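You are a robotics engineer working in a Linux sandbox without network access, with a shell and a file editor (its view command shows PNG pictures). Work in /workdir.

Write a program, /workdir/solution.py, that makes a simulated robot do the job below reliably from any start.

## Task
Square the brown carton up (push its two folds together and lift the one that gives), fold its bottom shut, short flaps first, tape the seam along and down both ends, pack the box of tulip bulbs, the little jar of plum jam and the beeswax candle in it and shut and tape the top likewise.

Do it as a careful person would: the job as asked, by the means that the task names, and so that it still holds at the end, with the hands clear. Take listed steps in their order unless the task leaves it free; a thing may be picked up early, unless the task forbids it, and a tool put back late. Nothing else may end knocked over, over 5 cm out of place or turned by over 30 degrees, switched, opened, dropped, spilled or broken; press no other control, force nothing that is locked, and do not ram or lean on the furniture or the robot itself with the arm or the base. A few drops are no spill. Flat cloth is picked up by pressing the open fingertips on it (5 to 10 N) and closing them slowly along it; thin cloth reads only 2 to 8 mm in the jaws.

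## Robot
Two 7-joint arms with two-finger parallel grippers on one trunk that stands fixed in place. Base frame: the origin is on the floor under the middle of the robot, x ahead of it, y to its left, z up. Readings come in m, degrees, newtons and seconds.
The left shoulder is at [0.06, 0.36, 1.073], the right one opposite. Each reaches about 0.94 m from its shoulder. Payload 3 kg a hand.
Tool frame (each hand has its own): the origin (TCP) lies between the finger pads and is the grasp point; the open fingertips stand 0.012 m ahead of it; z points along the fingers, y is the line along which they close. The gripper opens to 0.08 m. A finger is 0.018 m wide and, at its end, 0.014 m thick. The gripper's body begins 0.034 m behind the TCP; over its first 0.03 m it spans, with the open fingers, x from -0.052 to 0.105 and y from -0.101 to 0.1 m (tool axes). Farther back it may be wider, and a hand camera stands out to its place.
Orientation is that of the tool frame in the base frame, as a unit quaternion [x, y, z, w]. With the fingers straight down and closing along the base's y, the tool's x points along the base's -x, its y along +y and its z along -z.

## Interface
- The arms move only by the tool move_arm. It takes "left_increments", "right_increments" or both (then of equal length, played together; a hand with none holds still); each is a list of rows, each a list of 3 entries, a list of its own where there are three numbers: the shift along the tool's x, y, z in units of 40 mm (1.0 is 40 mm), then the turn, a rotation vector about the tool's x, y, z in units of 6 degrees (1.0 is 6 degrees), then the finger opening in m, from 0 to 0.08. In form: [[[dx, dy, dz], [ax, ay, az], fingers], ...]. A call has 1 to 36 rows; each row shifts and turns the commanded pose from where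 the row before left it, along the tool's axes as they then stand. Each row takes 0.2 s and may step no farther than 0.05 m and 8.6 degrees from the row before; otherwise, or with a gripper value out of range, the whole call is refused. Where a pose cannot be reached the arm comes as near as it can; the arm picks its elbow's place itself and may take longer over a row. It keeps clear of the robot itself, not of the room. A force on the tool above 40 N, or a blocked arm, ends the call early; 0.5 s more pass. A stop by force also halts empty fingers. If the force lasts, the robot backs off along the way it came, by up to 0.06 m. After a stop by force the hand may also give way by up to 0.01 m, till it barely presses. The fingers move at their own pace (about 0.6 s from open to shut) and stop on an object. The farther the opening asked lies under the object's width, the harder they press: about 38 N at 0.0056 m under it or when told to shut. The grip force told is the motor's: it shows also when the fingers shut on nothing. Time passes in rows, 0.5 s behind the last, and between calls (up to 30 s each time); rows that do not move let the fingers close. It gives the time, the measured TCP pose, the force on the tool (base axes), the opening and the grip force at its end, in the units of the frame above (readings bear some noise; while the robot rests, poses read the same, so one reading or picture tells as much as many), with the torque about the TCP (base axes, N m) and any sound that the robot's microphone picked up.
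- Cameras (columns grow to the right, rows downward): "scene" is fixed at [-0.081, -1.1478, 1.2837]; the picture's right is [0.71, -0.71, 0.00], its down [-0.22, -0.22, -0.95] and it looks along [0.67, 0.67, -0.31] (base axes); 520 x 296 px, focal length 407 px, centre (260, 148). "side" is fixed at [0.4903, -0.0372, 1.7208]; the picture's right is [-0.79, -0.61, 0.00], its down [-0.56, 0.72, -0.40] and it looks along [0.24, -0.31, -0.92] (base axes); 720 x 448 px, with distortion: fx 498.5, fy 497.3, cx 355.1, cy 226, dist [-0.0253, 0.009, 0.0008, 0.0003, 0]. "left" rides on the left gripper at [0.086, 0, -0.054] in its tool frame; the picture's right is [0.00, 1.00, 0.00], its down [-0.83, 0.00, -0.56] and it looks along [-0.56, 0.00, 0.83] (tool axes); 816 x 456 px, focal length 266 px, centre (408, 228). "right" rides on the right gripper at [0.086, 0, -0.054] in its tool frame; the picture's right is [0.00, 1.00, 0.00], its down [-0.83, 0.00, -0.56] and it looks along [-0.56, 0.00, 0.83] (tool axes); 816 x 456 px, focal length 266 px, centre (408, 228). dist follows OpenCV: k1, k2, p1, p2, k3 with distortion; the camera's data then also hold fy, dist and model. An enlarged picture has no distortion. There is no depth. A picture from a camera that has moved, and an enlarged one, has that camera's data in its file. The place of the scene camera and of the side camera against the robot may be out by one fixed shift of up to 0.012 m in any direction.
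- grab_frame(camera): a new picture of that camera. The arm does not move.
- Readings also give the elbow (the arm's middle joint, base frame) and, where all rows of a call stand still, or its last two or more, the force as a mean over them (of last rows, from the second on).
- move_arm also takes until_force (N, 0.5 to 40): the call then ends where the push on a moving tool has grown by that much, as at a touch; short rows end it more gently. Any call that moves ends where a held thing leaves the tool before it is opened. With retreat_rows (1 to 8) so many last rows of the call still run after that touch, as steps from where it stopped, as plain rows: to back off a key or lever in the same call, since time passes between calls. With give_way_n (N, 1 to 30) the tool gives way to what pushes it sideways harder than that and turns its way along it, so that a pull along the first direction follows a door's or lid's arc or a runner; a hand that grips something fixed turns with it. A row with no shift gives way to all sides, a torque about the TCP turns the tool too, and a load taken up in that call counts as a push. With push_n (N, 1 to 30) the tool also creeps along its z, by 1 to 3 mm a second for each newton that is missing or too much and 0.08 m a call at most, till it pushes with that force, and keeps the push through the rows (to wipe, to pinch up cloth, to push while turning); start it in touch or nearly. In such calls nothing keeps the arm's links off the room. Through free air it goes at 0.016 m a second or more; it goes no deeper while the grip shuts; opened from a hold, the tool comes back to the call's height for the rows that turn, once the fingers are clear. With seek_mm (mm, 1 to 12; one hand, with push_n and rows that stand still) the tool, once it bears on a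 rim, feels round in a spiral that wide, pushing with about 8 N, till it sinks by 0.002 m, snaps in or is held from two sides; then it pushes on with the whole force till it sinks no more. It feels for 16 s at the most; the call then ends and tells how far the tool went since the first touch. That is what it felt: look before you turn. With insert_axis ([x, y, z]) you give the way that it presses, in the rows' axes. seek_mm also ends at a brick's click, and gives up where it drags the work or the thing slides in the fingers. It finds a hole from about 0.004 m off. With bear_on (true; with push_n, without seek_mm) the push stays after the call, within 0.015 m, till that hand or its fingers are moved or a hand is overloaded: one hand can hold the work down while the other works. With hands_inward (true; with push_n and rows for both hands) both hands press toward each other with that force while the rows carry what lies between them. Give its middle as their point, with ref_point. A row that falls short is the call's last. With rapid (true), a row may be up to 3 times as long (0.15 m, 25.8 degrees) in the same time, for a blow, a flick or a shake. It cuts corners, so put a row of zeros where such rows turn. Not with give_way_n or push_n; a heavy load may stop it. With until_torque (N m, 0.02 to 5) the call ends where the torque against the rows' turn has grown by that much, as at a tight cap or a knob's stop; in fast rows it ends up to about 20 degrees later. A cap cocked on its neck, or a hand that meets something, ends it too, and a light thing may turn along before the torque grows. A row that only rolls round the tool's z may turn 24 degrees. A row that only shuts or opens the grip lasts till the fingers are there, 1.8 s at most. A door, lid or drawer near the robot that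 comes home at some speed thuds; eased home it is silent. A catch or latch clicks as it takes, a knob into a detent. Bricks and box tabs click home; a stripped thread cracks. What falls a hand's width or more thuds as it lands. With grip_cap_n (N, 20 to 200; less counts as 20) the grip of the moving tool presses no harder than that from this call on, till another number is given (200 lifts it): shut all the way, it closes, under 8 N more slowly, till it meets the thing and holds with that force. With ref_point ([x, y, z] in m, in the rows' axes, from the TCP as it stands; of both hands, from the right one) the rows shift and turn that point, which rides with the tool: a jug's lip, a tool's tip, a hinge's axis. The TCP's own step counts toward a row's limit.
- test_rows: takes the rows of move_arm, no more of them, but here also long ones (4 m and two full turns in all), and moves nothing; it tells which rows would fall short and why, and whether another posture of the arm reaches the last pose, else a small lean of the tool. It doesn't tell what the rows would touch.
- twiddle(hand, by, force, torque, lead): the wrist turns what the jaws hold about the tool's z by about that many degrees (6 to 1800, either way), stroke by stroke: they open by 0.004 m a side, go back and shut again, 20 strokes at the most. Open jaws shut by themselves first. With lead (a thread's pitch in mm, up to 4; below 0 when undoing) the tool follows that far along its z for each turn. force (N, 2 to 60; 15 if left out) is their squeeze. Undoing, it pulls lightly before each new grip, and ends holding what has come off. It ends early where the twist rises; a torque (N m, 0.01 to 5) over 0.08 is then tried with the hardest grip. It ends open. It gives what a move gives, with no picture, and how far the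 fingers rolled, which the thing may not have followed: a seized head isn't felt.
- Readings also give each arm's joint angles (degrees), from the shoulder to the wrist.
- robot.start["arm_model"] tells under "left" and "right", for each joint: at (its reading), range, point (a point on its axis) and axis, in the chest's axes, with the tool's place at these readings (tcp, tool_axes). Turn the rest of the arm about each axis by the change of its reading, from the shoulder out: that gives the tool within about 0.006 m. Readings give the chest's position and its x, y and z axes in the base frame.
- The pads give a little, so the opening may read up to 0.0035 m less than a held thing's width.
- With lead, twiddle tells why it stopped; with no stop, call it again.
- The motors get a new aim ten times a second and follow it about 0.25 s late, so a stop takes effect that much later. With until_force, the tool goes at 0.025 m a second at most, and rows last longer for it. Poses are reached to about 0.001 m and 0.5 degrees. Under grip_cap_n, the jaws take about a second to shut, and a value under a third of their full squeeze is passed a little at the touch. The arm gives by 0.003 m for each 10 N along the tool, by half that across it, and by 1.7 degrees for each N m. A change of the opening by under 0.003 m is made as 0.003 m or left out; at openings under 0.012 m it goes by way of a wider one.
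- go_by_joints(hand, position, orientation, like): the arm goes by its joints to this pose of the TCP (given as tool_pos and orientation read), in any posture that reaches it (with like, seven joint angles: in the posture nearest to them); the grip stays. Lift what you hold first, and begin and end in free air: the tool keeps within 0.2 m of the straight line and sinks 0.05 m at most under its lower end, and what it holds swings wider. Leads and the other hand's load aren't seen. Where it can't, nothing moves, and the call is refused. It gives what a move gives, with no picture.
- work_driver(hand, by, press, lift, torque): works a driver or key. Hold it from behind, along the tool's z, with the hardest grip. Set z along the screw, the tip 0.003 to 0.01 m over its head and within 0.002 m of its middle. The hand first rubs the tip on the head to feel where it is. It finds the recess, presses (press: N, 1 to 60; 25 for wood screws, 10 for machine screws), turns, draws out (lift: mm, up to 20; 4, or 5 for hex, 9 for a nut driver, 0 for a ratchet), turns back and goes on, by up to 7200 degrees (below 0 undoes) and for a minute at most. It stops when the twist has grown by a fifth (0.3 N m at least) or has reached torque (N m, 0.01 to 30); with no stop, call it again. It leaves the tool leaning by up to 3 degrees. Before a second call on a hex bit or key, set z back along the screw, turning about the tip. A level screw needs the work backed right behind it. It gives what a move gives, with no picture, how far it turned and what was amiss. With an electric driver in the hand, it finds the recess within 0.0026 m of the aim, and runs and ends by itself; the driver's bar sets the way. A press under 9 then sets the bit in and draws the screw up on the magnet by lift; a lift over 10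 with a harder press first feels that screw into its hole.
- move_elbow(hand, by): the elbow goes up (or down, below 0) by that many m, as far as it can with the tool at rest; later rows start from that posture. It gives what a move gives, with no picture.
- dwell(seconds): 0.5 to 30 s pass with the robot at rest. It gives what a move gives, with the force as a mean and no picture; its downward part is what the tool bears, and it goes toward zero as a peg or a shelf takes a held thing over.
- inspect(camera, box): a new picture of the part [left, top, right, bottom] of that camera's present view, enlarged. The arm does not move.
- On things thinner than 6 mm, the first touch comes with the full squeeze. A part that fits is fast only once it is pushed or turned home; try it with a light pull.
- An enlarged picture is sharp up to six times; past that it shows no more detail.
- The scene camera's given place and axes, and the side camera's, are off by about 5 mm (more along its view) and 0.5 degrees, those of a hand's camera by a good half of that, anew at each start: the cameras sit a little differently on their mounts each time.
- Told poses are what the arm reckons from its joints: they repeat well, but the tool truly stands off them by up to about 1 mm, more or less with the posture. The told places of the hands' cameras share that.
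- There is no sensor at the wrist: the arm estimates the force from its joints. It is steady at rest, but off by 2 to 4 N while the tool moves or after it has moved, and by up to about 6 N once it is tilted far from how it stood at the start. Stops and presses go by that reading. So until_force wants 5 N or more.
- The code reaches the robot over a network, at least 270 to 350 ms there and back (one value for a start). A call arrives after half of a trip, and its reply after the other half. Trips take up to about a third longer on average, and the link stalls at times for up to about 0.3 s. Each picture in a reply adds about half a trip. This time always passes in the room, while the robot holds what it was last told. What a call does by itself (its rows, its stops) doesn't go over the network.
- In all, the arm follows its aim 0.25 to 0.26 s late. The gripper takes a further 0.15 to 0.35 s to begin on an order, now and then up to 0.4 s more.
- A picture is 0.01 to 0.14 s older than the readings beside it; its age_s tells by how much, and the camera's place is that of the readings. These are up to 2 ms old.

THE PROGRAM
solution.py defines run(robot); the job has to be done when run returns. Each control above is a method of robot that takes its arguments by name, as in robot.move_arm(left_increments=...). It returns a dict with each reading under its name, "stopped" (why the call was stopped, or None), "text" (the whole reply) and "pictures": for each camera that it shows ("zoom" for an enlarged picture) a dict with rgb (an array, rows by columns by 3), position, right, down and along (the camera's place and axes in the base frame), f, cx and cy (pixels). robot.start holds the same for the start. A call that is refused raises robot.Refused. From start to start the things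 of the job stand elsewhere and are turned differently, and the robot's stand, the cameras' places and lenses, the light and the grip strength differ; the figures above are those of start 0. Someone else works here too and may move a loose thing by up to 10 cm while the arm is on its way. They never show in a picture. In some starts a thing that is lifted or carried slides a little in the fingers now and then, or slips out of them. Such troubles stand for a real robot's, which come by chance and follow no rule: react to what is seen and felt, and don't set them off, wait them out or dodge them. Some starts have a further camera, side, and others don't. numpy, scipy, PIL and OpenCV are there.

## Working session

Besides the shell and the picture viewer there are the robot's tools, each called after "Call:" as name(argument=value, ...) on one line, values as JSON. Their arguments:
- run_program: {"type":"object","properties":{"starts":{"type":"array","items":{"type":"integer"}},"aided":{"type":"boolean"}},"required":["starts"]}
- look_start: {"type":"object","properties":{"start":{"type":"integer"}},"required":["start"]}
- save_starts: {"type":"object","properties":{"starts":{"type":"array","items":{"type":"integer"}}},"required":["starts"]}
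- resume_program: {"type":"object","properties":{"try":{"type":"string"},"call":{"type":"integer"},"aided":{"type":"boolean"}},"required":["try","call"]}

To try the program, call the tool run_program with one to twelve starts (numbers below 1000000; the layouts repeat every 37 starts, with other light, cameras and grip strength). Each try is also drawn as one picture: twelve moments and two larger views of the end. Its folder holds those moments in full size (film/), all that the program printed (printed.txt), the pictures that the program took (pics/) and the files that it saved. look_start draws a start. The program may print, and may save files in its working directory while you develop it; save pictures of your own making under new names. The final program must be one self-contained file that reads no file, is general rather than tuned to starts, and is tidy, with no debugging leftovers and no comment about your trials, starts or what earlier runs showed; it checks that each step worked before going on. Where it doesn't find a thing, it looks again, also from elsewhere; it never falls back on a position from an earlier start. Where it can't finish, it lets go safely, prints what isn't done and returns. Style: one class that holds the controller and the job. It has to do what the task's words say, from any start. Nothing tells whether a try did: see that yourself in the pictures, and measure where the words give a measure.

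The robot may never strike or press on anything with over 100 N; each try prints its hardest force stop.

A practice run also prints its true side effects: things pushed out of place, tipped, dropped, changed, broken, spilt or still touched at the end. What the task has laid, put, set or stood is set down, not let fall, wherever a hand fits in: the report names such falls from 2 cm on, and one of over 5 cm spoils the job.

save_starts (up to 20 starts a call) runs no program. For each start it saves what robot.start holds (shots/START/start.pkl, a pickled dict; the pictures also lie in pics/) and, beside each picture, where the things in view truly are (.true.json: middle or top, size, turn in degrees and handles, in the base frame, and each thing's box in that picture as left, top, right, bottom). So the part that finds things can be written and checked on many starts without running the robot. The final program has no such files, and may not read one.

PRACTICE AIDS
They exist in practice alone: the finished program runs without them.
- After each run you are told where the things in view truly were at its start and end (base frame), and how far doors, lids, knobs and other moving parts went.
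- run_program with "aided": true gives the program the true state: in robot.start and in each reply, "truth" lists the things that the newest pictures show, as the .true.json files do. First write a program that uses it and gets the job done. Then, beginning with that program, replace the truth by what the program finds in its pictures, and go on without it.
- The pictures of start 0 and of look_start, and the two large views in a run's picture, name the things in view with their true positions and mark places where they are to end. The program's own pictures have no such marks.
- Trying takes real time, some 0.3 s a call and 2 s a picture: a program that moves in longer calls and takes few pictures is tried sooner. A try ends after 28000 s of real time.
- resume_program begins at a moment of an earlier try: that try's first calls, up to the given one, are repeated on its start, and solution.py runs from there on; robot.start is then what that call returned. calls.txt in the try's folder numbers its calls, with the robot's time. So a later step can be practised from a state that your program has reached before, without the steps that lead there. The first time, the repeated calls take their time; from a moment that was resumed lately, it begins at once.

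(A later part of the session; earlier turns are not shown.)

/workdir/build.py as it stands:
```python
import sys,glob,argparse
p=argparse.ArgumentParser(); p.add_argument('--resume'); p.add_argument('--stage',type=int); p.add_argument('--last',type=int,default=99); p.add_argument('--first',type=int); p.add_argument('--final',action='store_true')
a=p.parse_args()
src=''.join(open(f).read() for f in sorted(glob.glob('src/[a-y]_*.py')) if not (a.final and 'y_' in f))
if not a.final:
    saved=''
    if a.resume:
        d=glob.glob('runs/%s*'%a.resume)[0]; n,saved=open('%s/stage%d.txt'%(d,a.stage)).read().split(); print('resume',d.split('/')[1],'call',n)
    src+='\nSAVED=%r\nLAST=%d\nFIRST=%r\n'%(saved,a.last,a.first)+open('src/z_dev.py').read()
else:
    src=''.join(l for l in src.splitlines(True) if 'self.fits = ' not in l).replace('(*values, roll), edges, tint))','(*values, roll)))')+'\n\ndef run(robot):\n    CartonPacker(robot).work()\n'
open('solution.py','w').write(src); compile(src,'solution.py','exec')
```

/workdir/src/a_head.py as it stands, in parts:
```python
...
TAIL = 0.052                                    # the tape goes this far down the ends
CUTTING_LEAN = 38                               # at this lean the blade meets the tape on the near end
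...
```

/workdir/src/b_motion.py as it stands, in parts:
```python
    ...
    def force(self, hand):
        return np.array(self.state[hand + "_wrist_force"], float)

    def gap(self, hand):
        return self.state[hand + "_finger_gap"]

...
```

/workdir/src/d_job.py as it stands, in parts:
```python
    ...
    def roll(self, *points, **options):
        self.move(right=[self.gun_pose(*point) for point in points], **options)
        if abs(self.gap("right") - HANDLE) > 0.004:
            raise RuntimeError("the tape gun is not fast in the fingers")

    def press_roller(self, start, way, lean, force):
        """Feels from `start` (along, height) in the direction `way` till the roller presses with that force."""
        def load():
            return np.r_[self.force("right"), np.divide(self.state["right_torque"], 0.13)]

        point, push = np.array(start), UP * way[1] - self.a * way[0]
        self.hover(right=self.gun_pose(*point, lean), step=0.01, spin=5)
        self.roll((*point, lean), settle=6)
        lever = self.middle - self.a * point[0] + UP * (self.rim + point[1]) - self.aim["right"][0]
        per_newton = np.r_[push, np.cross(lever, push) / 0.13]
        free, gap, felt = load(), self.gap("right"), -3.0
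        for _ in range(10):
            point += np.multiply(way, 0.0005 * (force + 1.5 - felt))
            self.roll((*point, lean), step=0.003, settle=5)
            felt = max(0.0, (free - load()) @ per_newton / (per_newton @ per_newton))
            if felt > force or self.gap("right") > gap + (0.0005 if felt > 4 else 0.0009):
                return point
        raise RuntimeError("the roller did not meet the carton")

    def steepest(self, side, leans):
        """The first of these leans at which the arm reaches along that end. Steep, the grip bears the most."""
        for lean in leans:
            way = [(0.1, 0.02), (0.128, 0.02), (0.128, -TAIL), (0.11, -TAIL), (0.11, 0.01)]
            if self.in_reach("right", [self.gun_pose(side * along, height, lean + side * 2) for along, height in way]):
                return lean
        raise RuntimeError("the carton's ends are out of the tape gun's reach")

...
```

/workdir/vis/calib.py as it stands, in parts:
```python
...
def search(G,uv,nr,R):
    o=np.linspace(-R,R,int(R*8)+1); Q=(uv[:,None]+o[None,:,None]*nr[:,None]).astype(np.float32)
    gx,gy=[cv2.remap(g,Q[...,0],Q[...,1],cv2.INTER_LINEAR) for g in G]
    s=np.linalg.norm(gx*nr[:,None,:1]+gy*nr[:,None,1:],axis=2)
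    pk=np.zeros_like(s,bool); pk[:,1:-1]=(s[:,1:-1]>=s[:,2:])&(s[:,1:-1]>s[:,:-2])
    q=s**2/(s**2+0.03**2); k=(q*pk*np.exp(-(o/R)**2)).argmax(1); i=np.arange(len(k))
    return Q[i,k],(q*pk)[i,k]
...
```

```bash
cd /workdir && for s in 57 58; do grep -v "   err\|t-1 " runs/091_start$s/log.txt | sed -n '/stage 7/,/stage 8/p' | grep -A12 -m1 "end_tape>roll" | sed 's/ >> \(([^)]*)\).*/ \1/;s/h([-0-9 ]*)//;s/press_roller/pr/' | cut -c1-170; echo; done
```

```text
#169 t424 end_tape>roll |R p(482 -92 1116) F(-2 4 -3) g22.1 TXT heard: rip, rip, rip, rip, rip HELD(-28 17 11)t90 G21 T(-0.82 -0.13 0.28) (603 -208 889)
#171 t433 end_tape>roll |R p(397 -65 1065) F(-1 0 -5) g22.1 HELD(-28 17 11)t90 G21 T(-0.12 -0.41 0.50) (603 -209 889)
#172 t438 end_tape>roll |R p(358 -52 1006) F(-1 2 -7) g22.1 HELD(-28 18 11)t90 G21 T(-0.11 -0.48 0.45) (603 -209 889)
#173 t440 end_tape>pr |R p(358 -53 997) F(-2 1 -7) g22.1 HELD(-28 18 12)t90 G21 T(-0.18 -0.63 0.49) (603 -209 889)
#174 t442 pr>roll |R p(358 -53 995) F(-1 3 -6) g22.1 HELD(-28 17 11)t90 G21 T(-0.08 -0.66 0.50) (603 -209 889)
#175 t444 pr>roll |R p(363 -55 995) F(-3 3 -6) g22.1 HELD(-28 17 11)t90 G21 T(-0.10 -1.00 0.41) (603 -209 889)
#176 t446 pr>roll |R p(365 -55 995) F(-2 3 -6) g22.1 HELD(-28 18 11)t90 G21 T(-0.11 -0.84 0.42) (603 -209 889)
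#177 t449 pr>roll |R p(368 -56 995) F(-7 4 -5) g22.1 TXT heard: rip HELD(-28 17 12)t90 G21 T(0.02 -0.81 0.79) (604 -209 889)
#178 t452 end_tape>roll |R p(368 -56 960) F(-6 4 -8) g22.1 HELD(-28 17 11)t90 G21 T(-0.07 -0.72 0.71) (604 -209 889)
#179 t455 end_tape>roll |R p(443 -80 1042) F(-1 4 -6) g22.1 HELD(-28 17 11)t90 G21 T(-0.35 -0.42 0.63) (604 -209 889)
#180 t457 end_tape>roll |R p(399 -66 1042) F(-1 2 -8) g22.1 HELD(-28 17 11)t90 G21 T(-0.44 -0.09 0.53) (604 -209 889)
#181 t459 end_tape>roll |R p(394 -64 1145) F(-4 3 -7) g22.1 HELD(-28 17 11)t90 G21 T(-0.75 -0.35 0.39) (604 -209 889)
#182 t461 lay_tape>leave_carton |L p(707 113 1067) F(1 -0 -0) g79.5 HELD(-28 17 11)t90 G21 T(-0.66 -0.36 0.59) (604 -208 889)

#161 t417 end_tape>roll |R p(481 -98 1114) F(3 -1 4) g21.9 TXT heard: rip, rip, rip, rip, rip HELD(-28 19 10)t90 G22 T(0.29 -0.23 0.30) (604 -211 889)
#163 t426 end_tape>roll |R p(397 -73 1063) F(2 0 -2) g21.9 HELD(-29 18 10)t90 G22 T(0.34 -0.16 0.54) (604 -211 889)
#164 t431 end_tape>roll |R p(358 -61 1004) F(3 -0 -1) g21.9 HELD(-29 18 11)t90 G21 T(0.71 -0.13 0.66) (604 -211 889)
#165 t433 end_tape>pr |R p(358 -61 994) F(3 1 -0) g21.9 HELD(-29 18 10)t90 G22 T(0.79 -0.19 0.48) (604 -211 889)
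#166 t435 pr>roll |R p(357 -60 995) F(3 1 -2) g21.9 HELD(-28 18 11)t90 G22 T(0.65 -0.19 0.57) (604 -211 889)
#167 t437 pr>roll |R p(362 -61 995) F(2 1 -3) g21.9 HELD(-29 18 10)t90 G21 T(0.53 -0.24 0.58) (604 -211 889)
#168 t439 pr>roll |R p(365 -62 996) F(0 0 -4) g21.9 HELD(-29 19 11)t90 G22 T(0.60 -0.02 0.70) (604 -211 889)
#169 t441 pr>roll |R p(367 -62 996) F(-4 1 -2) g22.1 TXT heard: rip HELD(-29 18 10)t90 G22 T(0.75 -0.10 0.81) (606 -211 889)
#170 t444 end_tape>roll |R p(367 -62 961) F(-2 1 -1) g22.1 TXT heard: rip, rip HELD(-29 18 10)t90 G22 T(0.61 -0.33 0.71) (606 -211 889)
#171 t448 end_tape>roll |R p(441 -85 1043) F(2 1 -3) g22.3 TXT heard: snap HELD(-28 18 10)t90 G21 T(0.36 -0.31 0.52) (606 -211 889)
#172 t450 end_tape>roll |R p(397 -72 1042) F(3 1 -2) g22.3 HELD(-29 18 10)t90 G22 T(0.37 -0.31 0.22) (606 -211 889)
#173 t452 end_tape>roll |R p(393 -71 1144) F(3 -0 -2) g22.3 HELD(-28 18 11)t90 G22 T(0.66 -0.34 0.36) (606 -212 889)
#174 t455 lay_tape>leave_carton |L p(702 112 1066) F(-0 -1 1) g80.1 HELD(-28 18 11)t90 G22 T(0.45 -0.35 0.53) (606 -210 889)
```

```bash
cd /workdir && for d in runs/089* runs/091*; do echo -n "${d#runs/}:$(grep -c snap $d/log.txt) "; done; echo; grep "heard" runs/091_start57/log.txt | sed 's/HELD.*//' | cut -c1-160; grep -n "^17[5-9]\|^18[0-2]" runs/091_start57/calls.txt | cut -c1-200; grep -v "   err\|t-1 " runs/091_start57/log.txt | sed -n '/stage 16/,$p' | grep -A11 -m1 "end_tape>roll" | sed 's/ >> \(([^)]*)\).*/ \1/;s/h([-0-9 ]*)//;s/press_roller/pr/' | cut -c1-170 | tail -7
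```

```text
089_start19:4 089_start25:4 089_start27:4 089_start28:4 089_start29:4 089_start30:4 089_start31:4 089_start32:4 091_start33:4 091_start34:4 091_start35:4 091_start36:4 091_start46:4 091_start47:4 091_start48:4 091_start57:4 091_start58:4 091_start59:4 
#157 t391 start_tape>roll |R p(852 -210 1072) F(-2 2 -8) g22.1 TXT heard: rip, rip, rip 
#163 t406 start_tape>roll |R p(706 -164 1122) F(-0 2 -0) g22.1 TXT heard: rip 
#169 t424 end_tape>roll |R p(482 -92 1116) F(-2 4 -3) g22.1 TXT heard: rip, rip, rip, rip, rip 
#177 t449 press_roller>roll |R p(368 -56 995) F(-7 4 -5) g22.1 TXT heard: rip 
#183 t470 lay_tape>leave_carton |R p(687 -450 882) F(-1 1 -4) g22.1 TXT heard: snap 
#352 t859 press_roller>roll |R p(865 -203 934) F(2 1 -8) g22.1 TXT heard: rip 
#357 t872 start_tape>roll |R p(854 -198 1003) F(-3 3 -7) g22.1 TXT heard: snap, rip, rip 
#358 t876 start_tape>press_roller |R p(739 -162 1062) F(-2 4 -7) g22.1 TXT heard: rip 
#362 t885 start_tape>roll |R p(710 -154 1053) F(-1 1 1) g22.1 TXT heard: rip, rip 
#368 t903 end_tape>roll |R p(485 -84 1046) F(-3 2 -1) g22.1 TXT heard: rip, rip, rip, rip 
#377 t927 press_roller>roll |R p(374 -47 934) F(-7 5 -5) g22.1 TXT heard: rip 
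#378 t929 press_roller>roll |R p(375 -48 934) F(-8 5 -6) g22.1 TXT heard: rip 
#379 t932 end_tape>roll |R p(375 -49 900) F(-7 4 -6) g22.1 TXT heard: rip, snap, rip 
#380 t935 end_tape>roll |R p(446 -71 974) F(-4 6 -8) g22.4 TXT heard: snap 
175:175 444.1 s move_arm
176:176 446.4 s move_arm
177:177 448.6 s move_arm
178:178 451.6 s move_arm
179:179 455.0 s move_arm
180:180 457.1 s move_arm
181:181 459.1 s move_arm
182:182 461.3 s move_arm
#375 t923 pr>roll |R p(371 -47 934) F(-2 5 -7) g22.1 HELD(-28 17 10)t90 G21 T(-0.18 -0.85 0.43) (614 -197 820)
#376 t925 pr>roll |R p(374 -48 934) F(-5 5 -6) g22.1 HELD(-29 18 11)t90 G21 T(-0.08 -0.89 0.63) (614 -197 820)
#377 t927 pr>roll |R p(374 -47 934) F(-7 5 -5) g22.1 TXT heard: rip HELD(-28 18 10)t90 G21 T(-0.02 -0.75 0.74) (614 -197 820)
#378 t929 pr>roll |R p(375 -48 934) F(-8 5 -6) g22.1 TXT heard: rip HELD(-28 17 11)t90 G22 T(-0.07 -0.78 0.91) (614 -197 820)
#379 t932 end_tape>roll |R p(375 -49 900) F(-7 4 -6) g22.1 TXT heard: rip, snap, rip HELD(-29 17 10)t90 G21 T(0.01 -0.63 0.75) (614 -197 820)
#380 t935 end_tape>roll |R p(446 -71 974) F(-4 6 -8) g22.4 TXT heard: snap HELD(-29 16 10)t90 G22 T(-0.55 -0.47 0.70) (614 -197 820)
#381 t937 end_tape>roll |R p(403 -57 974) F(-1 5 -6) g22.4 HELD(-29 16 10)t90 G21 T(-0.38 -0.50 0.56) (614 -197 820)
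```

```bash
cd /workdir && cat > tmp/press.py <<'E'
import glob,re,sys,numpy as np
def val(l):
    F=np.array(re.search(r'\|R p\([^)]*\) F\(([^)]*)\)',l).group(1).split(),float); T=np.array(re.search(r' T\(([^)]*)\)',l).group(1).split(),float)
    return F,T,float(re.search(r'\|R .*? g([\d.]+)',l).group(1)),(re.search(r'heard: ([a-z, ]*?) (HELD|/)',l) or ['',''])[1].replace(', ','').replace('rip','r').replace('snap','S')
a=np.array([np.cos(np.radians(-16)),np.sin(np.radians(-16)),0])
for d in sorted(sum([glob.glob('runs/'+p) for p in sys.argv[1:]],[])):
    L=[l for l in open(d+'/log.txt') if l.startswith('#') and ' T(' in l]; o=d[5:]
    for i,l in enumerate(L):
        if 'end_tape>press_roller' in l:
            j=i+1
            while 'press_roller>roll' in L[j]: j+=1
            f=val(L[i+1]); s=lambda k:(lambda v:'%.0f/%.1f%s'%(-(v[0]-f[0])@a,(v[1]-f[1])[2]/0.05,v[3]))(val(L[k]))
            o+=' | G%s %s > %s > %s g%+.1f'%(re.search(r' G(\d+)',l).group(1),s(j-1),s(j),val(L[j+1])[3],val(L[j+1])[2]-f[2])
    print(o)
E
python3 tmp/press.py '085*' '089*' '091*'
```

```text
085_start14 | G30 7/5.2 > 5/4.4rr > S g+0.1 | G30 7/4.8 > 6/5.4rSr > rrS g+0.3
085_start15 | G41 6/9.2r > 5/8.2r > S g+0.0 | G41 6/8.0 > 3/6.2rSr > S g+0.0
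085_start16 | G34 8/7.2 > 5/5.2rr > S g+0.0 | G34 8/5.8 > 7/5.6rrSr > S g+0.1
085_start17 | G27 8/3.0 > 8/5.0rr > S g+0.0 | G28 6/6.4r > 3/6.4rSr > S g+0.2
085_start18 | G40 6/6.4 > 7/6.6rr > S g+0.1 | G40 7/6.0r > 4/3.8rSr > S g+0.1
085_start5 | G20 7/5.0 > 3/4.0rr >  g+0.3 | G20 5/13.2r > 3/11.0rrSr >  g+0.3
089_start19 | G22 5/7.2r > 5/7.6rr >  g+0.3 | G22 4/7.0 > 3/12.4rSr >  g+0.9
089_start25 | G22 6/6.8 > 6/8.8r >  g+0.6 | G22 4/6.6 > 5/9.0rSr > S g+0.9
089_start27 | G26 6/5.8 > 4/7.2rr > S g+0.1 | G26 7/6.6 > 5/5.4rrSr > S g+0.1
089_start28 | G30 6/7.2 > 5/5.6rr > S g+0.0 | G30 6/4.6 > 6/6.6rrSr > S g+0.2
089_start29 | G43 6/5.8r > 4/4.6rr > S g+0.0 | G42 6/7.8r > 4/5.0rSr > S g+0.0
089_start30 | G37 6/8.2 > 5/7.2r > S g+0.0 | G36 7/8.2 > 6/9.0rSr > rS g+0.0
089_start31 | G36 6/6.0 > 4/5.0r > S g+0.0 | G36 7/6.2r > 6/4.8rSr > S g+0.0
089_start32 | G22 7/4.8r > 5/9.6r > S g+0.3 | G22 5/12.0 > 5/9.2rrSr > S g+0.3
091_start33 | G27 6/4.6 > 4/4.4rr > S g+0.2 | G26 7/8.4 > 6/6.0rSr > rS g+0.4
091_start34 | G40 6/9.6 > 5/12.2rr > S g+0.0 | G41 7/6.0r > 6/6.8rSr > S g+0.0
091_start35 | G29 9/3.0 > 6/6.2rr > S g+0.0 | G29 6/9.6r > 4/6.4rSr > rS g+0.2
091_start36 | G24 6/3.4 > 4/5.4r > S g+0.3 | G24 5/8.4r > 2/10.2rSr > rS g+0.3
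091_start46 | G38 7/7.8 > 7/5.6rr > S g+0.0 | G37 5/9.4 > 6/7.8rSr > S g+0.0
091_start47 | G44 6/6.4 > 5/7.4r > S g+0.0 | G45 5/7.4r > 5/9.0rSr > rS g+0.4
091_start48 | G29 7/8.8r > 6/6.4r > S g+0.0 | G28 7/7.8 > 5/7.8rSr > rS g+0.3
091_start57 | G21 6/5.8r > 5/4.2 >  g+0.0 | G21 6/12.0r > 5/8.8rSr > S g+0.3
091_start58 | G22 7/4.8r > 5/2.8rr > S g+0.4 | G22 6/8.0 > 5/7.6rSr > rS g+0.5
091_start59 | G26 5/9.0 > 2/10.0rr > S g+0.0 | G26 6/7.2 > 3/5.8rSr > rS g+0.0
```

```bash
cd /workdir && for d in 085_start5 089_start19 089_start25 091_start57; do echo $d; grep "snap" runs/$d/log.txt | sed 's/HELD.*//' | cut -c1-130; done; grep -v "   err\|t-1 " runs/091_start57/log.txt | sed -n '/^#182 /,/^#186 /p' | sed 's/h([-0-9 ]*)//' | cut -c1-200; grep -v "   err\|t-1 " runs/089_start19/log.txt | grep -B2 -A1 -m1 snap | sed 's/h([-0-9 ]*)//' | cut -c1-200
```

```text
085_start5
#180 t454 end_tape>roll |R p(387 -61 1176) F(-2 2 -6) g22.3 TXT heard: snap 
#354 t865 start_tape>roll |R p(855 -193 1012) F(-1 3 -6) g22.0 TXT heard: snap, rip 
#374 t924 end_tape>roll |R p(375 -52 891) F(-4 4 -3) g22.3 TXT heard: rip, rip, snap, rip 
#377 t932 end_tape>roll |R p(399 -58 1105) F(-1 2 -6) g22.3 TXT heard: snap 
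089_start19
#197 t538 end_tape>roll |R p(395 -63 1145) F(2 -1 -4) g22.3 TXT heard: snap 
#393 t1013 start_tape>roll |R p(852 -184 1011) F(2 -1 -4) g22.0 TXT heard: snap, rip, rip 
#418 t1083 end_tape>roll |R p(372 -59 891) F(-2 -0 -1) g22.6 TXT heard: rip, snap, rip 
#421 t1091 end_tape>roll |R p(396 -64 1076) F(5 -1 -5) g22.9 TXT heard: snap 
089_start25
#184 t478 end_tape>roll |R p(394 -64 1146) F(-1 0 -6) g22.6 TXT heard: snap 
#370 t916 start_tape>roll |R p(854 -206 1007) F(0 0 -7) g22.0 TXT heard: snap, rip, rip 
#394 t980 end_tape>roll |R p(383 -54 900) F(-6 2 -6) g22.6 TXT heard: rip, snap, rip 
#395 t984 end_tape>roll |R p(454 -78 973) F(-4 2 -6) g22.9 TXT heard: snap 
091_start57
#183 t470 lay_tape>leave_carton |R p(687 -450 882) F(-1 1 -4) g22.1 TXT heard: snap 
#357 t872 start_tape>roll |R p(854 -198 1003) F(-3 3 -7) g22.1 TXT heard: snap, rip, rip 
#379 t932 end_tape>roll |R p(375 -49 900) F(-7 4 -6) g22.1 TXT heard: rip, snap, rip 
#380 t935 end_tape>roll |R p(446 -71 974) F(-4 6 -8) g22.4 TXT heard: snap 
#182 t461 lay_tape>leave_carton |L p(707 113 1067) F(1 -0 -0) g79.5 HELD(-28 17 11)t90 G21 T(-0.66 -0.36 0.59) >> (604 -208 889) y-16.0 t90 w87 b[90 90 90 90]
#183 t470 lay_tape>leave_carton |R p(687 -450 882) F(-1 1 -4) g22.1 TXT heard: snap HELD(-28 18 12)t2 G21 T(0.18 0.17 -0.10) >> (604 -208 889) y-16.0 t90 w87 b[90 90 90 90]
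#184 t473 lay_tape>leave_carton |R p(751 -716 881) F(-1 2 -6) g22.1 HELD(-28 17 11)t2 G21 T(0.34 0.23 -0.00) >> (604 -208 889) y-16.0 t90 w87 b[90 90 90 90]
#185 t474 travel>swing |R p(752 -715 885) F(-0 3 -6) g22.1 HELD(-28 17 12)t2 G21 T(0.41 0.21 0.01) >> (604 -208 889) y-16.0 t90 w87 b[90 90 90 90]
#186 t476 stand_down>set_down |R p(751 -716 830) F(-1 2 -7) g22.1 HELD(-28 17 12)t2 G21 T(0.21 0.11 -0.07) >> (604 -208 889) y-16.0 t90 w87 b[90 90 90 90]
#195 t534 end_tape>roll |R p(444 -79 1043) F(2 -1 -6) g22.3 HELD(-28 17 10)t90 G22 T(-0.07 -0.24 0.31) >> (607 -207 889) y-16.0 t90 w87 b[90 90 90 90]
#196 t536 end_tape>roll |R p(401 -65 1043) F(3 0 -5) g22.3 HELD(-28 17 10)t89 G22 T(0.15 -0.01 0.44) >> (607 -207 889) y-16.0 t90 w87 b[90 90 90 90]
#197 t538 end_tape>roll |R p(395 -63 1145) F(2 -1 -4) g22.3 TXT heard: snap HELD(-28 17 10)t90 G22 T(0.17 -0.05 0.41) >> (607 -207 889) y-16.0 t90 w87 b[90 90 90 90]
#198 t540 lay_tape>leave_carton |L p(707 116 1068) F(1 2 3) g80.0 HELD(-28 17 11)t90 G21 T(0.31 -0.13 0.44) >> (607 -206 889) y-16.0 t90 w87 b[90 90 90 90]
```

```bash
cd /workdir && for d in runs/0[2-7]*; do n=$(grep -c snap $d/log.txt 2>/dev/null); [ "${n:-0}" -gt 0 ] && echo "${d#runs/} $(grep -h -m1 '^TAIL' $d/solution.py | cut -c1-14) $(grep snap $d/log.txt | sed -E 's/^#[0-9]+ t[0-9]+ ([^ ]*) .*R p\(([-0-9]+) [-0-9]+ ([0-9]+)\).*heard: ([a-z, ]*).*/\2,\3:\4/;s/rip/r/g;s/snap/S/g;s/, //g' | tr -d '\n' | cut -c1-110)"; done | awk '!s[substr($1,1,3)]++' | tail -40
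```

```text
040_start0  451,1041:S 
054_start3  470,1041:S 
064_start1  456,1045:S 
066_start1  432,1192:S 
073_start1  472,1118:rrSr 363,1033:S 863,939:Sr 352,858:rrSr 361,1090:S 
076_start0  384,1175:S 819,1021:Srrr 353,864:rrSr 439,974:rS 822,1021:Srrr 354,863:rrSr 440,974:S 
077_start4  436,1043:S 847,1005:Srr 351,863:rrSr 436,974:S 
078_start10  442,1043:S 855,1008:Srr 373,891:rSr 449,973:rS 
```

```bash
cd /workdir && grep -h -m1 "TAIL\b.*=" runs/073_start1/solution.py runs/064_start1/solution.py | head; grep -n "snap\|=== stage" runs/073_start1/log.txt | sed 's/HELD.*>>/>>/' | cut -c1-200; python3 -c "
from PIL import Image
im=Image.open('runs/003_start0/pics/001_zoom.png'); print(im.size); w,h=im.size
im.crop((int(w*.2),int(h*.15),int(w*.78),int(h*.85))).resize((1200,int(1200*.7*h/(.58*w))),Image.LANCZOS).save('tmp/v.png')"
```

```text
ROLLER_RADIUS, TAIL = 0.012, 0.052              # the tape goes this far down the ends
1:=== stage 7 tape call 122 real 0
36:#157 t344 tape>roll |R p(472 -99 1118) F(1 -0 -3) g22.0 TXT heard: rip, rip, snap, rip >> (591 -221 889) y-18.0 t90 w87 b[90 90 90 90]
49:#170 t383 tape>roll |R p(363 -62 1033) F(1 -1 -3) g23.4 TXT heard: snap >> (605 -220 889) y-13.0 t90 w87 b[90 90 90 90]
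61:=== stage 8 turn_over call 181 real 242
76:=== stage 9 spread_top call 195 real 289
98:=== stage 10 <lambda> call 216 real 327
119:=== stage 11 <lambda> call 236 real 366
141:=== stage 12 <lambda> call 257 real 406
162:=== stage 13 fold_top_shorts call 277 real 439
175:=== stage 14 fold_longs call 289 real 463
193:=== stage 15 tape call 306 real 516
218:#331 t704 tape>roll |R p(863 -230 939) F(9 0 -4) g22.4 TXT heard: snap, rip >> (603 -217 820) y162.0 t90 w87 t[90 90 90 90]
233:#346 t760 tape>roll |R p(352 -60 858) F(-2 1 -4) g22.0 TXT heard: rip, rip, snap, rip >> (603 -217 820) y162.0 t90 w87 t[90 90 90 90]
235:#348 t766 tape |L p(668 -10 979) F(-3 -1 0) g80.0 |R p(361 -61 1090) F(1 -1 -3) g22.0 TXT heard: snap >> (603 -217 820) y162.0 t90 w87 t[90 90 90 90]
(520, 296)
```

View /workdir/tmp/v.png

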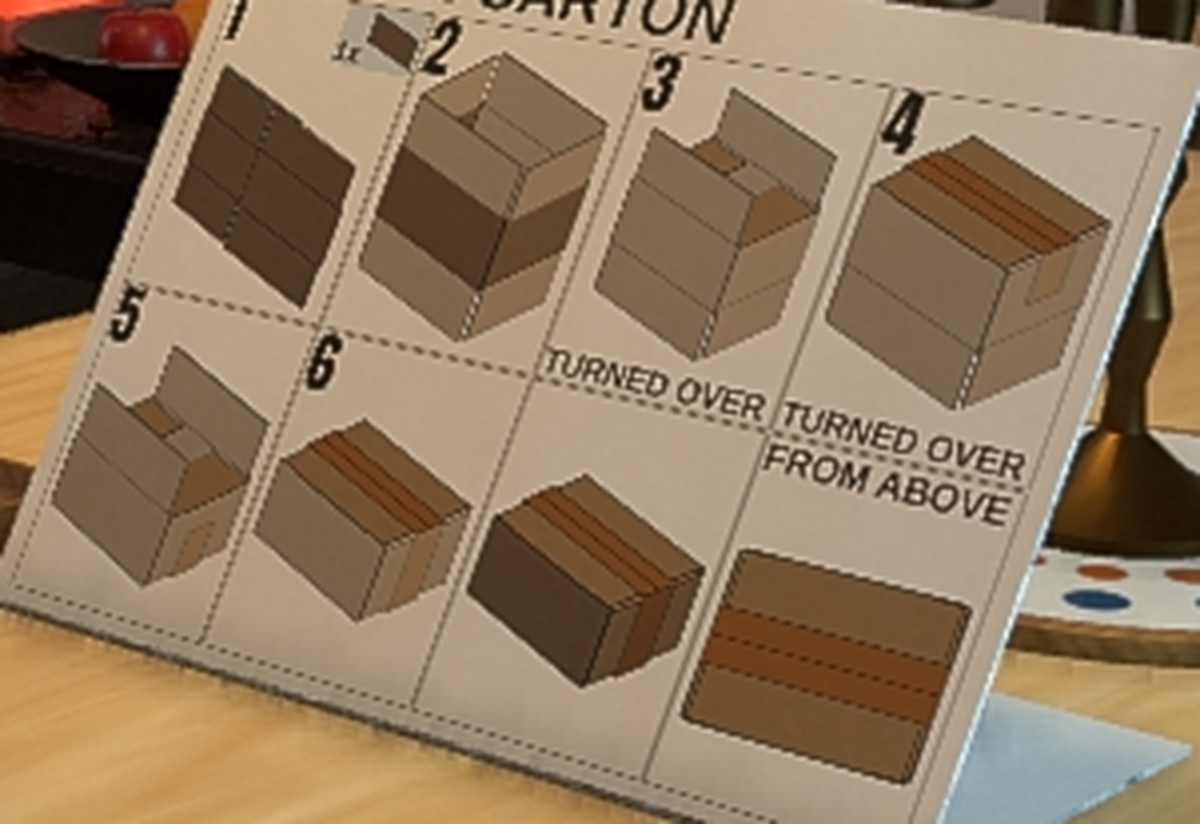

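```bash
cd /workdir && cat > src/y_probe.py <<'E'

    def heard(self, tag):
        m = re.search(r"heard: ([a-z, ]*)", self.state["text"])
        print(tag, m.group(1) if m else "-", np.round(self.force("right")), round(self.gap("right") * 1000, 1))

    def start_tape(self, clear):
        lean = self.steepest(-1, range(-42, -20, 2))
        self.roll((-clear, 0.03, lean), step=0.02, spin=5)
        along = self.press_roller((-clear, -TAIL), (1, 0), lean, 5.5)[0]
        for h in np.arange(-TAIL + 0.002, -0.029, 0.002):
            self.roll((along, h, lean), step=0.004); self.heard("up %.0f" % (h * 1000))
        self.roll((along, -0.008, lean), (along - 0.002, 0.006, lean), (along + 0.004, 0.017, lean), step=0.004); self.heard("rest")
        height = self.press_roller((-0.096, 0.018), (0, -1), 5, 5.5)[1]
        self.roll((-0.05, height, 0), step=0.005, settle=1)
        return height

    def end_tape(self, clear, height):
        self.roll((0.0, height, 10), (0.05, height, 20), (0.095, height, 30), step=0.008, settle=1)
        lean = self.steepest(1, range(76, 55, -3))
        self.roll((0.102, height, 35), (0.112, height - 0.001, 45), (clear - 0.002, 0.002, lean - 10), (clear, -0.008, lean), step=0.003, spin=5)
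        along = self.press_roller((clear, -0.018), (-1, 0), lean, 5.5)[0]
        for h in np.arange(-0.028, -TAIL - 0.001, -0.002):
            self.roll((along, h, lean), step=0.004); self.heard("down %.0f" % (h * 1000))
        for l in (55, 46, 42, 38, 35, 32, 29, 26):
            self.roll((along + (0.001 if l > 50 else 0.002), -TAIL, l), step=0.015, spin=4, settle=2); self.heard("lean %d" % l)
            if "snap" in self.state["text"]:
                break
        self.roll((0.16, -TAIL, l), step=0.008); self.heard("away")
        self.roll((0.165, 0.05, CUTTING_LEAN), step=0.02); self.heard("up")
E
python3 build.py --resume 091_start57 --stage 16 --last 17
```

```text
resume 091_start57 call 327
```

```bash
cd /workdir && ls src tmp | head -80 && cat src/y_probe.py && cat build.py
```

```text
src:
a_head.py
a_sight.py
a_start.py
b_motion.py
c_vision.py
d_job.py
y_probe.py
z_dev.py

tmp:
a.png
a.txt
b.txt
d_job_0.py
d_job_1.py
kin.py
links.py
log.txt
looks.jsonl
m.png
m1.png
m2.png
m3.png
pics.py
press.py
rect.py
solution_078.py
sub.py
t.py
t1.py
t2.py
t3.py
tails.py
v.png
y_probe_drop.py
y_probe_old.py
y_probe_recover.py
y_probe_tip.py

    def heard(self, tag):
        m = re.search(r"heard: ([a-z, ]*)", self.state["text"])
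        print(tag, m.group(1) if m else "-", np.round(self.force("right")), round(self.gap("right") * 1000, 1))

    def start_tape(self, clear):
        lean = self.steepest(-1, range(-42, -20, 2))
        self.roll((-clear, 0.03, lean), step=0.02, spin=5)
        along = self.press_roller((-clear, -TAIL), (1, 0), lean, 5.5)[0]
        for h in np.arange(-TAIL + 0.002, -0.029, 0.002):
            self.roll((along, h, lean), step=0.004); self.heard("up %.0f" % (h * 1000))
        self.roll((along, -0.008, lean), (along - 0.002, 0.006, lean), (along + 0.004, 0.017, lean), step=0.004); self.heard("rest")
        height = self.press_roller((-0.096, 0.018), (0, -1), 5, 5.5)[1]
        self.roll((-0.05, height, 0), step=0.005, settle=1)
        return height

    def end_tape(self, clear, height):
        self.roll((0.0, height, 10), (0.05, height, 20), (0.095, height, 30), step=0.008, settle=1)
        lean = self.steepest(1, range(76, 55, -3))
        self.roll((0.102, height, 35), (0.112, height - 0.001, 45), (clear - 0.002, 0.002, lean - 10), (clear, -0.008, lean), step=0.003, spin=5)
        along = self.press_roller((clear, -0.018), (-1, 0), lean, 5.5)[0]
        for h in np.arange(-0.028, -TAIL - 0.001, -0.002):
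            self.roll((along, h, lean), step=0.004); self.heard("down %.0f" % (h * 1000))
        for l in (55, 46, 42, 38, 35, 32, 29, 26):
            self.roll((along + (0.001 if l > 50 else 0.002), -TAIL, l), step=0.015, spin=4, settle=2); self.heard("lean %d" % l)
            if "snap" in self.state["text"]:
                break
        self.roll((0.16, -TAIL, l), step=0.008); self.heard("away")
        self.roll((0.165, 0.05, CUTTING_LEAN), step=0.02); self.heard("up")
import sys,glob,argparse
p=argparse.ArgumentParser(); p.add_argument('--resume'); p.add_argument('--stage',type=int); p.add_argument('--last',type=int,default=99); p.add_argument('--first',type=int); p.add_argument('--final',action='store_true')
a=p.parse_args()
src=''.join(open(f).read() for f in sorted(glob.glob('src/[a-y]_*.py')) if not (a.final and 'y_' in f))
if not a.final:
    saved=''
    if a.resume:
        d=glob.glob('runs/%s*'%a.resume)[0]; n,saved=open('%s/stage%d.txt'%(d,a.stage)).read().split(); print('resume',d.split('/')[1],'call',n)
    src+='\nSAVED=%r\nLAST=%d\nFIRST=%r\n'%(saved,a.last,a.first)+open('src/z_dev.py').read()
else:
    src=''.join(l for l in src.splitlines(True) if 'self.fits = ' not in l).replace('(*values, roll), edges, tint))','(*values, roll)))')+'\n\ndef run(robot):\n    CartonPacker(robot).work()\n'
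open('solution.py','w').write(src); compile(src,'solution.py','exec')
```

Call:
resume_program(try="091_start57", call=327, aided=true)

```text
start 57: the program ran to its end; ended at 1021 s after 102 calls; force stops 0; side effects: none; picture: runs/092_start57/film.png
truly, at the start (base frame, m): brown carton middle [0.714, -0.287, 0.772], turned -59.0 degrees; box of tulip bulbs middle [0.614, -0.036, 0.791], turned 52.0 degrees; brown carton inside top [0.678, -0.309, 0.843], turned -59.0 degrees; little jar of plum jam middle [0.681, -0.541, 0.804], turned -93.0 degrees; beeswax candle middle [0.735, -0.047, 0.797], turned -108.0 degrees; brown carton front bottom flap middle [0.642, -0.33, 0.772], turned to 0.0 degrees (shut 90.0, open 0.0); brown carton left bottom flap middle [0.63, -0.302, 0.778], turned to 0.0 degrees (shut 90.0, open 0.0); brown carton back bottom flap middle [0.715, -0.45, 0.781], turned to 0.0 degrees (shut 90.0, open 0.0); brown carton right bottom flap middle [0.734, -0.473, 0.774], turned to -0.0 degrees (shut 90.0, open 0.0); brown carton left wall middle [0.698, -0.261, 0.778], turned to 2.0 degrees (shut 90.0, open 0.0); brown carton back wall middle [0.787, -0.406, 0.781], turned to 178.0 degrees (shut 90.0, open 0.0); arm rest board middle [0.635, -0.475, 0.66], turned 180.0 degrees; brown carton left top flap middle [0.767, -0.219, 0.778], turned to 0.0 degrees (shut 90.0, open 0.0)
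truly, at the end (base frame, m): brown carton middle [0.614, -0.197, 0.82], turned 163.0 degrees; box of tulip bulbs middle [0.678, -0.137, 0.798], turned 102.0 degrees; brown carton inside top [0.636, -0.129, 0.778], turned 163.0 degrees; little jar of plum jam middle [0.586, -0.082, 0.811], turned 76.0 degrees; beeswax candle middle [0.58, -0.142, 0.804], turned -130.0 degrees; brown carton front top flap middle [0.625, -0.163, 0.868], turned to 90.2 degrees (shut 90.0, open 0.0); brown carton left top flap middle [0.695, -0.149, 0.864], turned to 89.9 degrees (shut 90.0, open 0.0); brown carton right top flap middle [0.57, -0.107, 0.864], turned to 89.9 degrees (shut 90.0, open 0.0)
truly, parts that move: brown carton front bottom flap turns from 90 (shut) to 0 (open) degrees: 0 at the start, -0.2 to 90.4 on the way, 90 at the end; brown carton left bottom flap turns from 90 (shut) to 0 (open) degrees: 0 at the start, 0 to 130.6 on the way, 89.7 at the end; brown carton back bottom flap turns from 90 (shut) to 0 (open) degrees: 0 at the start, -3.4 to 90.3 on the way, 90 at the end; brown carton right bottom flap turns from 90 (shut) to 0 (open) degrees: -0 at the start, -0 to 131.3 on the way, 89.7 at the end; brown carton left wall turns from 90 (shut) to 0 (open) degrees: 2 at the start, 2 to 135 on the way, 87.2 at the end; brown carton back wall turns from 90 (shut) to 0 (open) degrees: 178 at the start, 45 to 178 on the way, 92.8 at the end; brown carton left top flap turns from 90 (shut) to 0 (open) degrees: 0 at the start, -109.2 to 101.3 on the way, 89.9 at the end; brown carton front top flap turns from 90 (shut) to 0 (open) degrees: 0 at the start, -112 to 90.4 on the way, 90.2 at the end
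up -50 - [ 4.  2. -7.] 22.4
up -48 - [ 3.  1. -7.] 22.4
up -46 - [ 3.  1. -7.] 22.4
up -44 snap, rip [ 3. -0. -7.] 22.4
up -42 - [ 2.  0. -7.] 22.4
up -40 - [ 2.  1. -7.] 22.4
up -38 - [ 2.  2. -6.] 22.4
up -36 - [ 1.  2. -6.] 22.4
up -34 rip [ 0.  2. -7.] 22.4
up -32 - [-1.  2. -8.] 22.4
up -30 - [ 0.  3. -8.] 22.4
rest rip [-2.  1. -6.] 22.1
down -28 rip [-6.  5. -7.] 22.1
down -30 - [-6.  4. -8.] 22.1
down -32 - [-5.  4. -6.] 22.1
down -34 - [-6.  4. -6.] 22.1
down -36 - [-6.  4. -6.] 22.1
down -38 rip [-6.  3. -6.] 22.1
down -40 - [-6.  4. -6.] 22.1
down -42 - [-6.  6. -6.] 22.1
down -44 - [-6.  6. -5.] 22.1
down -46 - [-6.  6. -6.] 22.1
down -48 snap, rip [-6.  6. -6.] 22.1
down -50 - [-6.  6. -6.] 22.1
down -52 - [-4.  6. -5.] 22.1
lean 55 - [-1.  4. -8.] 22.4
lean 46 - [-2.  2. -9.] 22.4
lean 42 - [-3.  4. -5.] 22.4
lean 38 - [-3.  5. -8.] 22.4
lean 35 snap [-4.  3. -8.] 22.4
away - [-2.  4. -6.] 22.4
up - [-3.  2. -7.] 22.4
```

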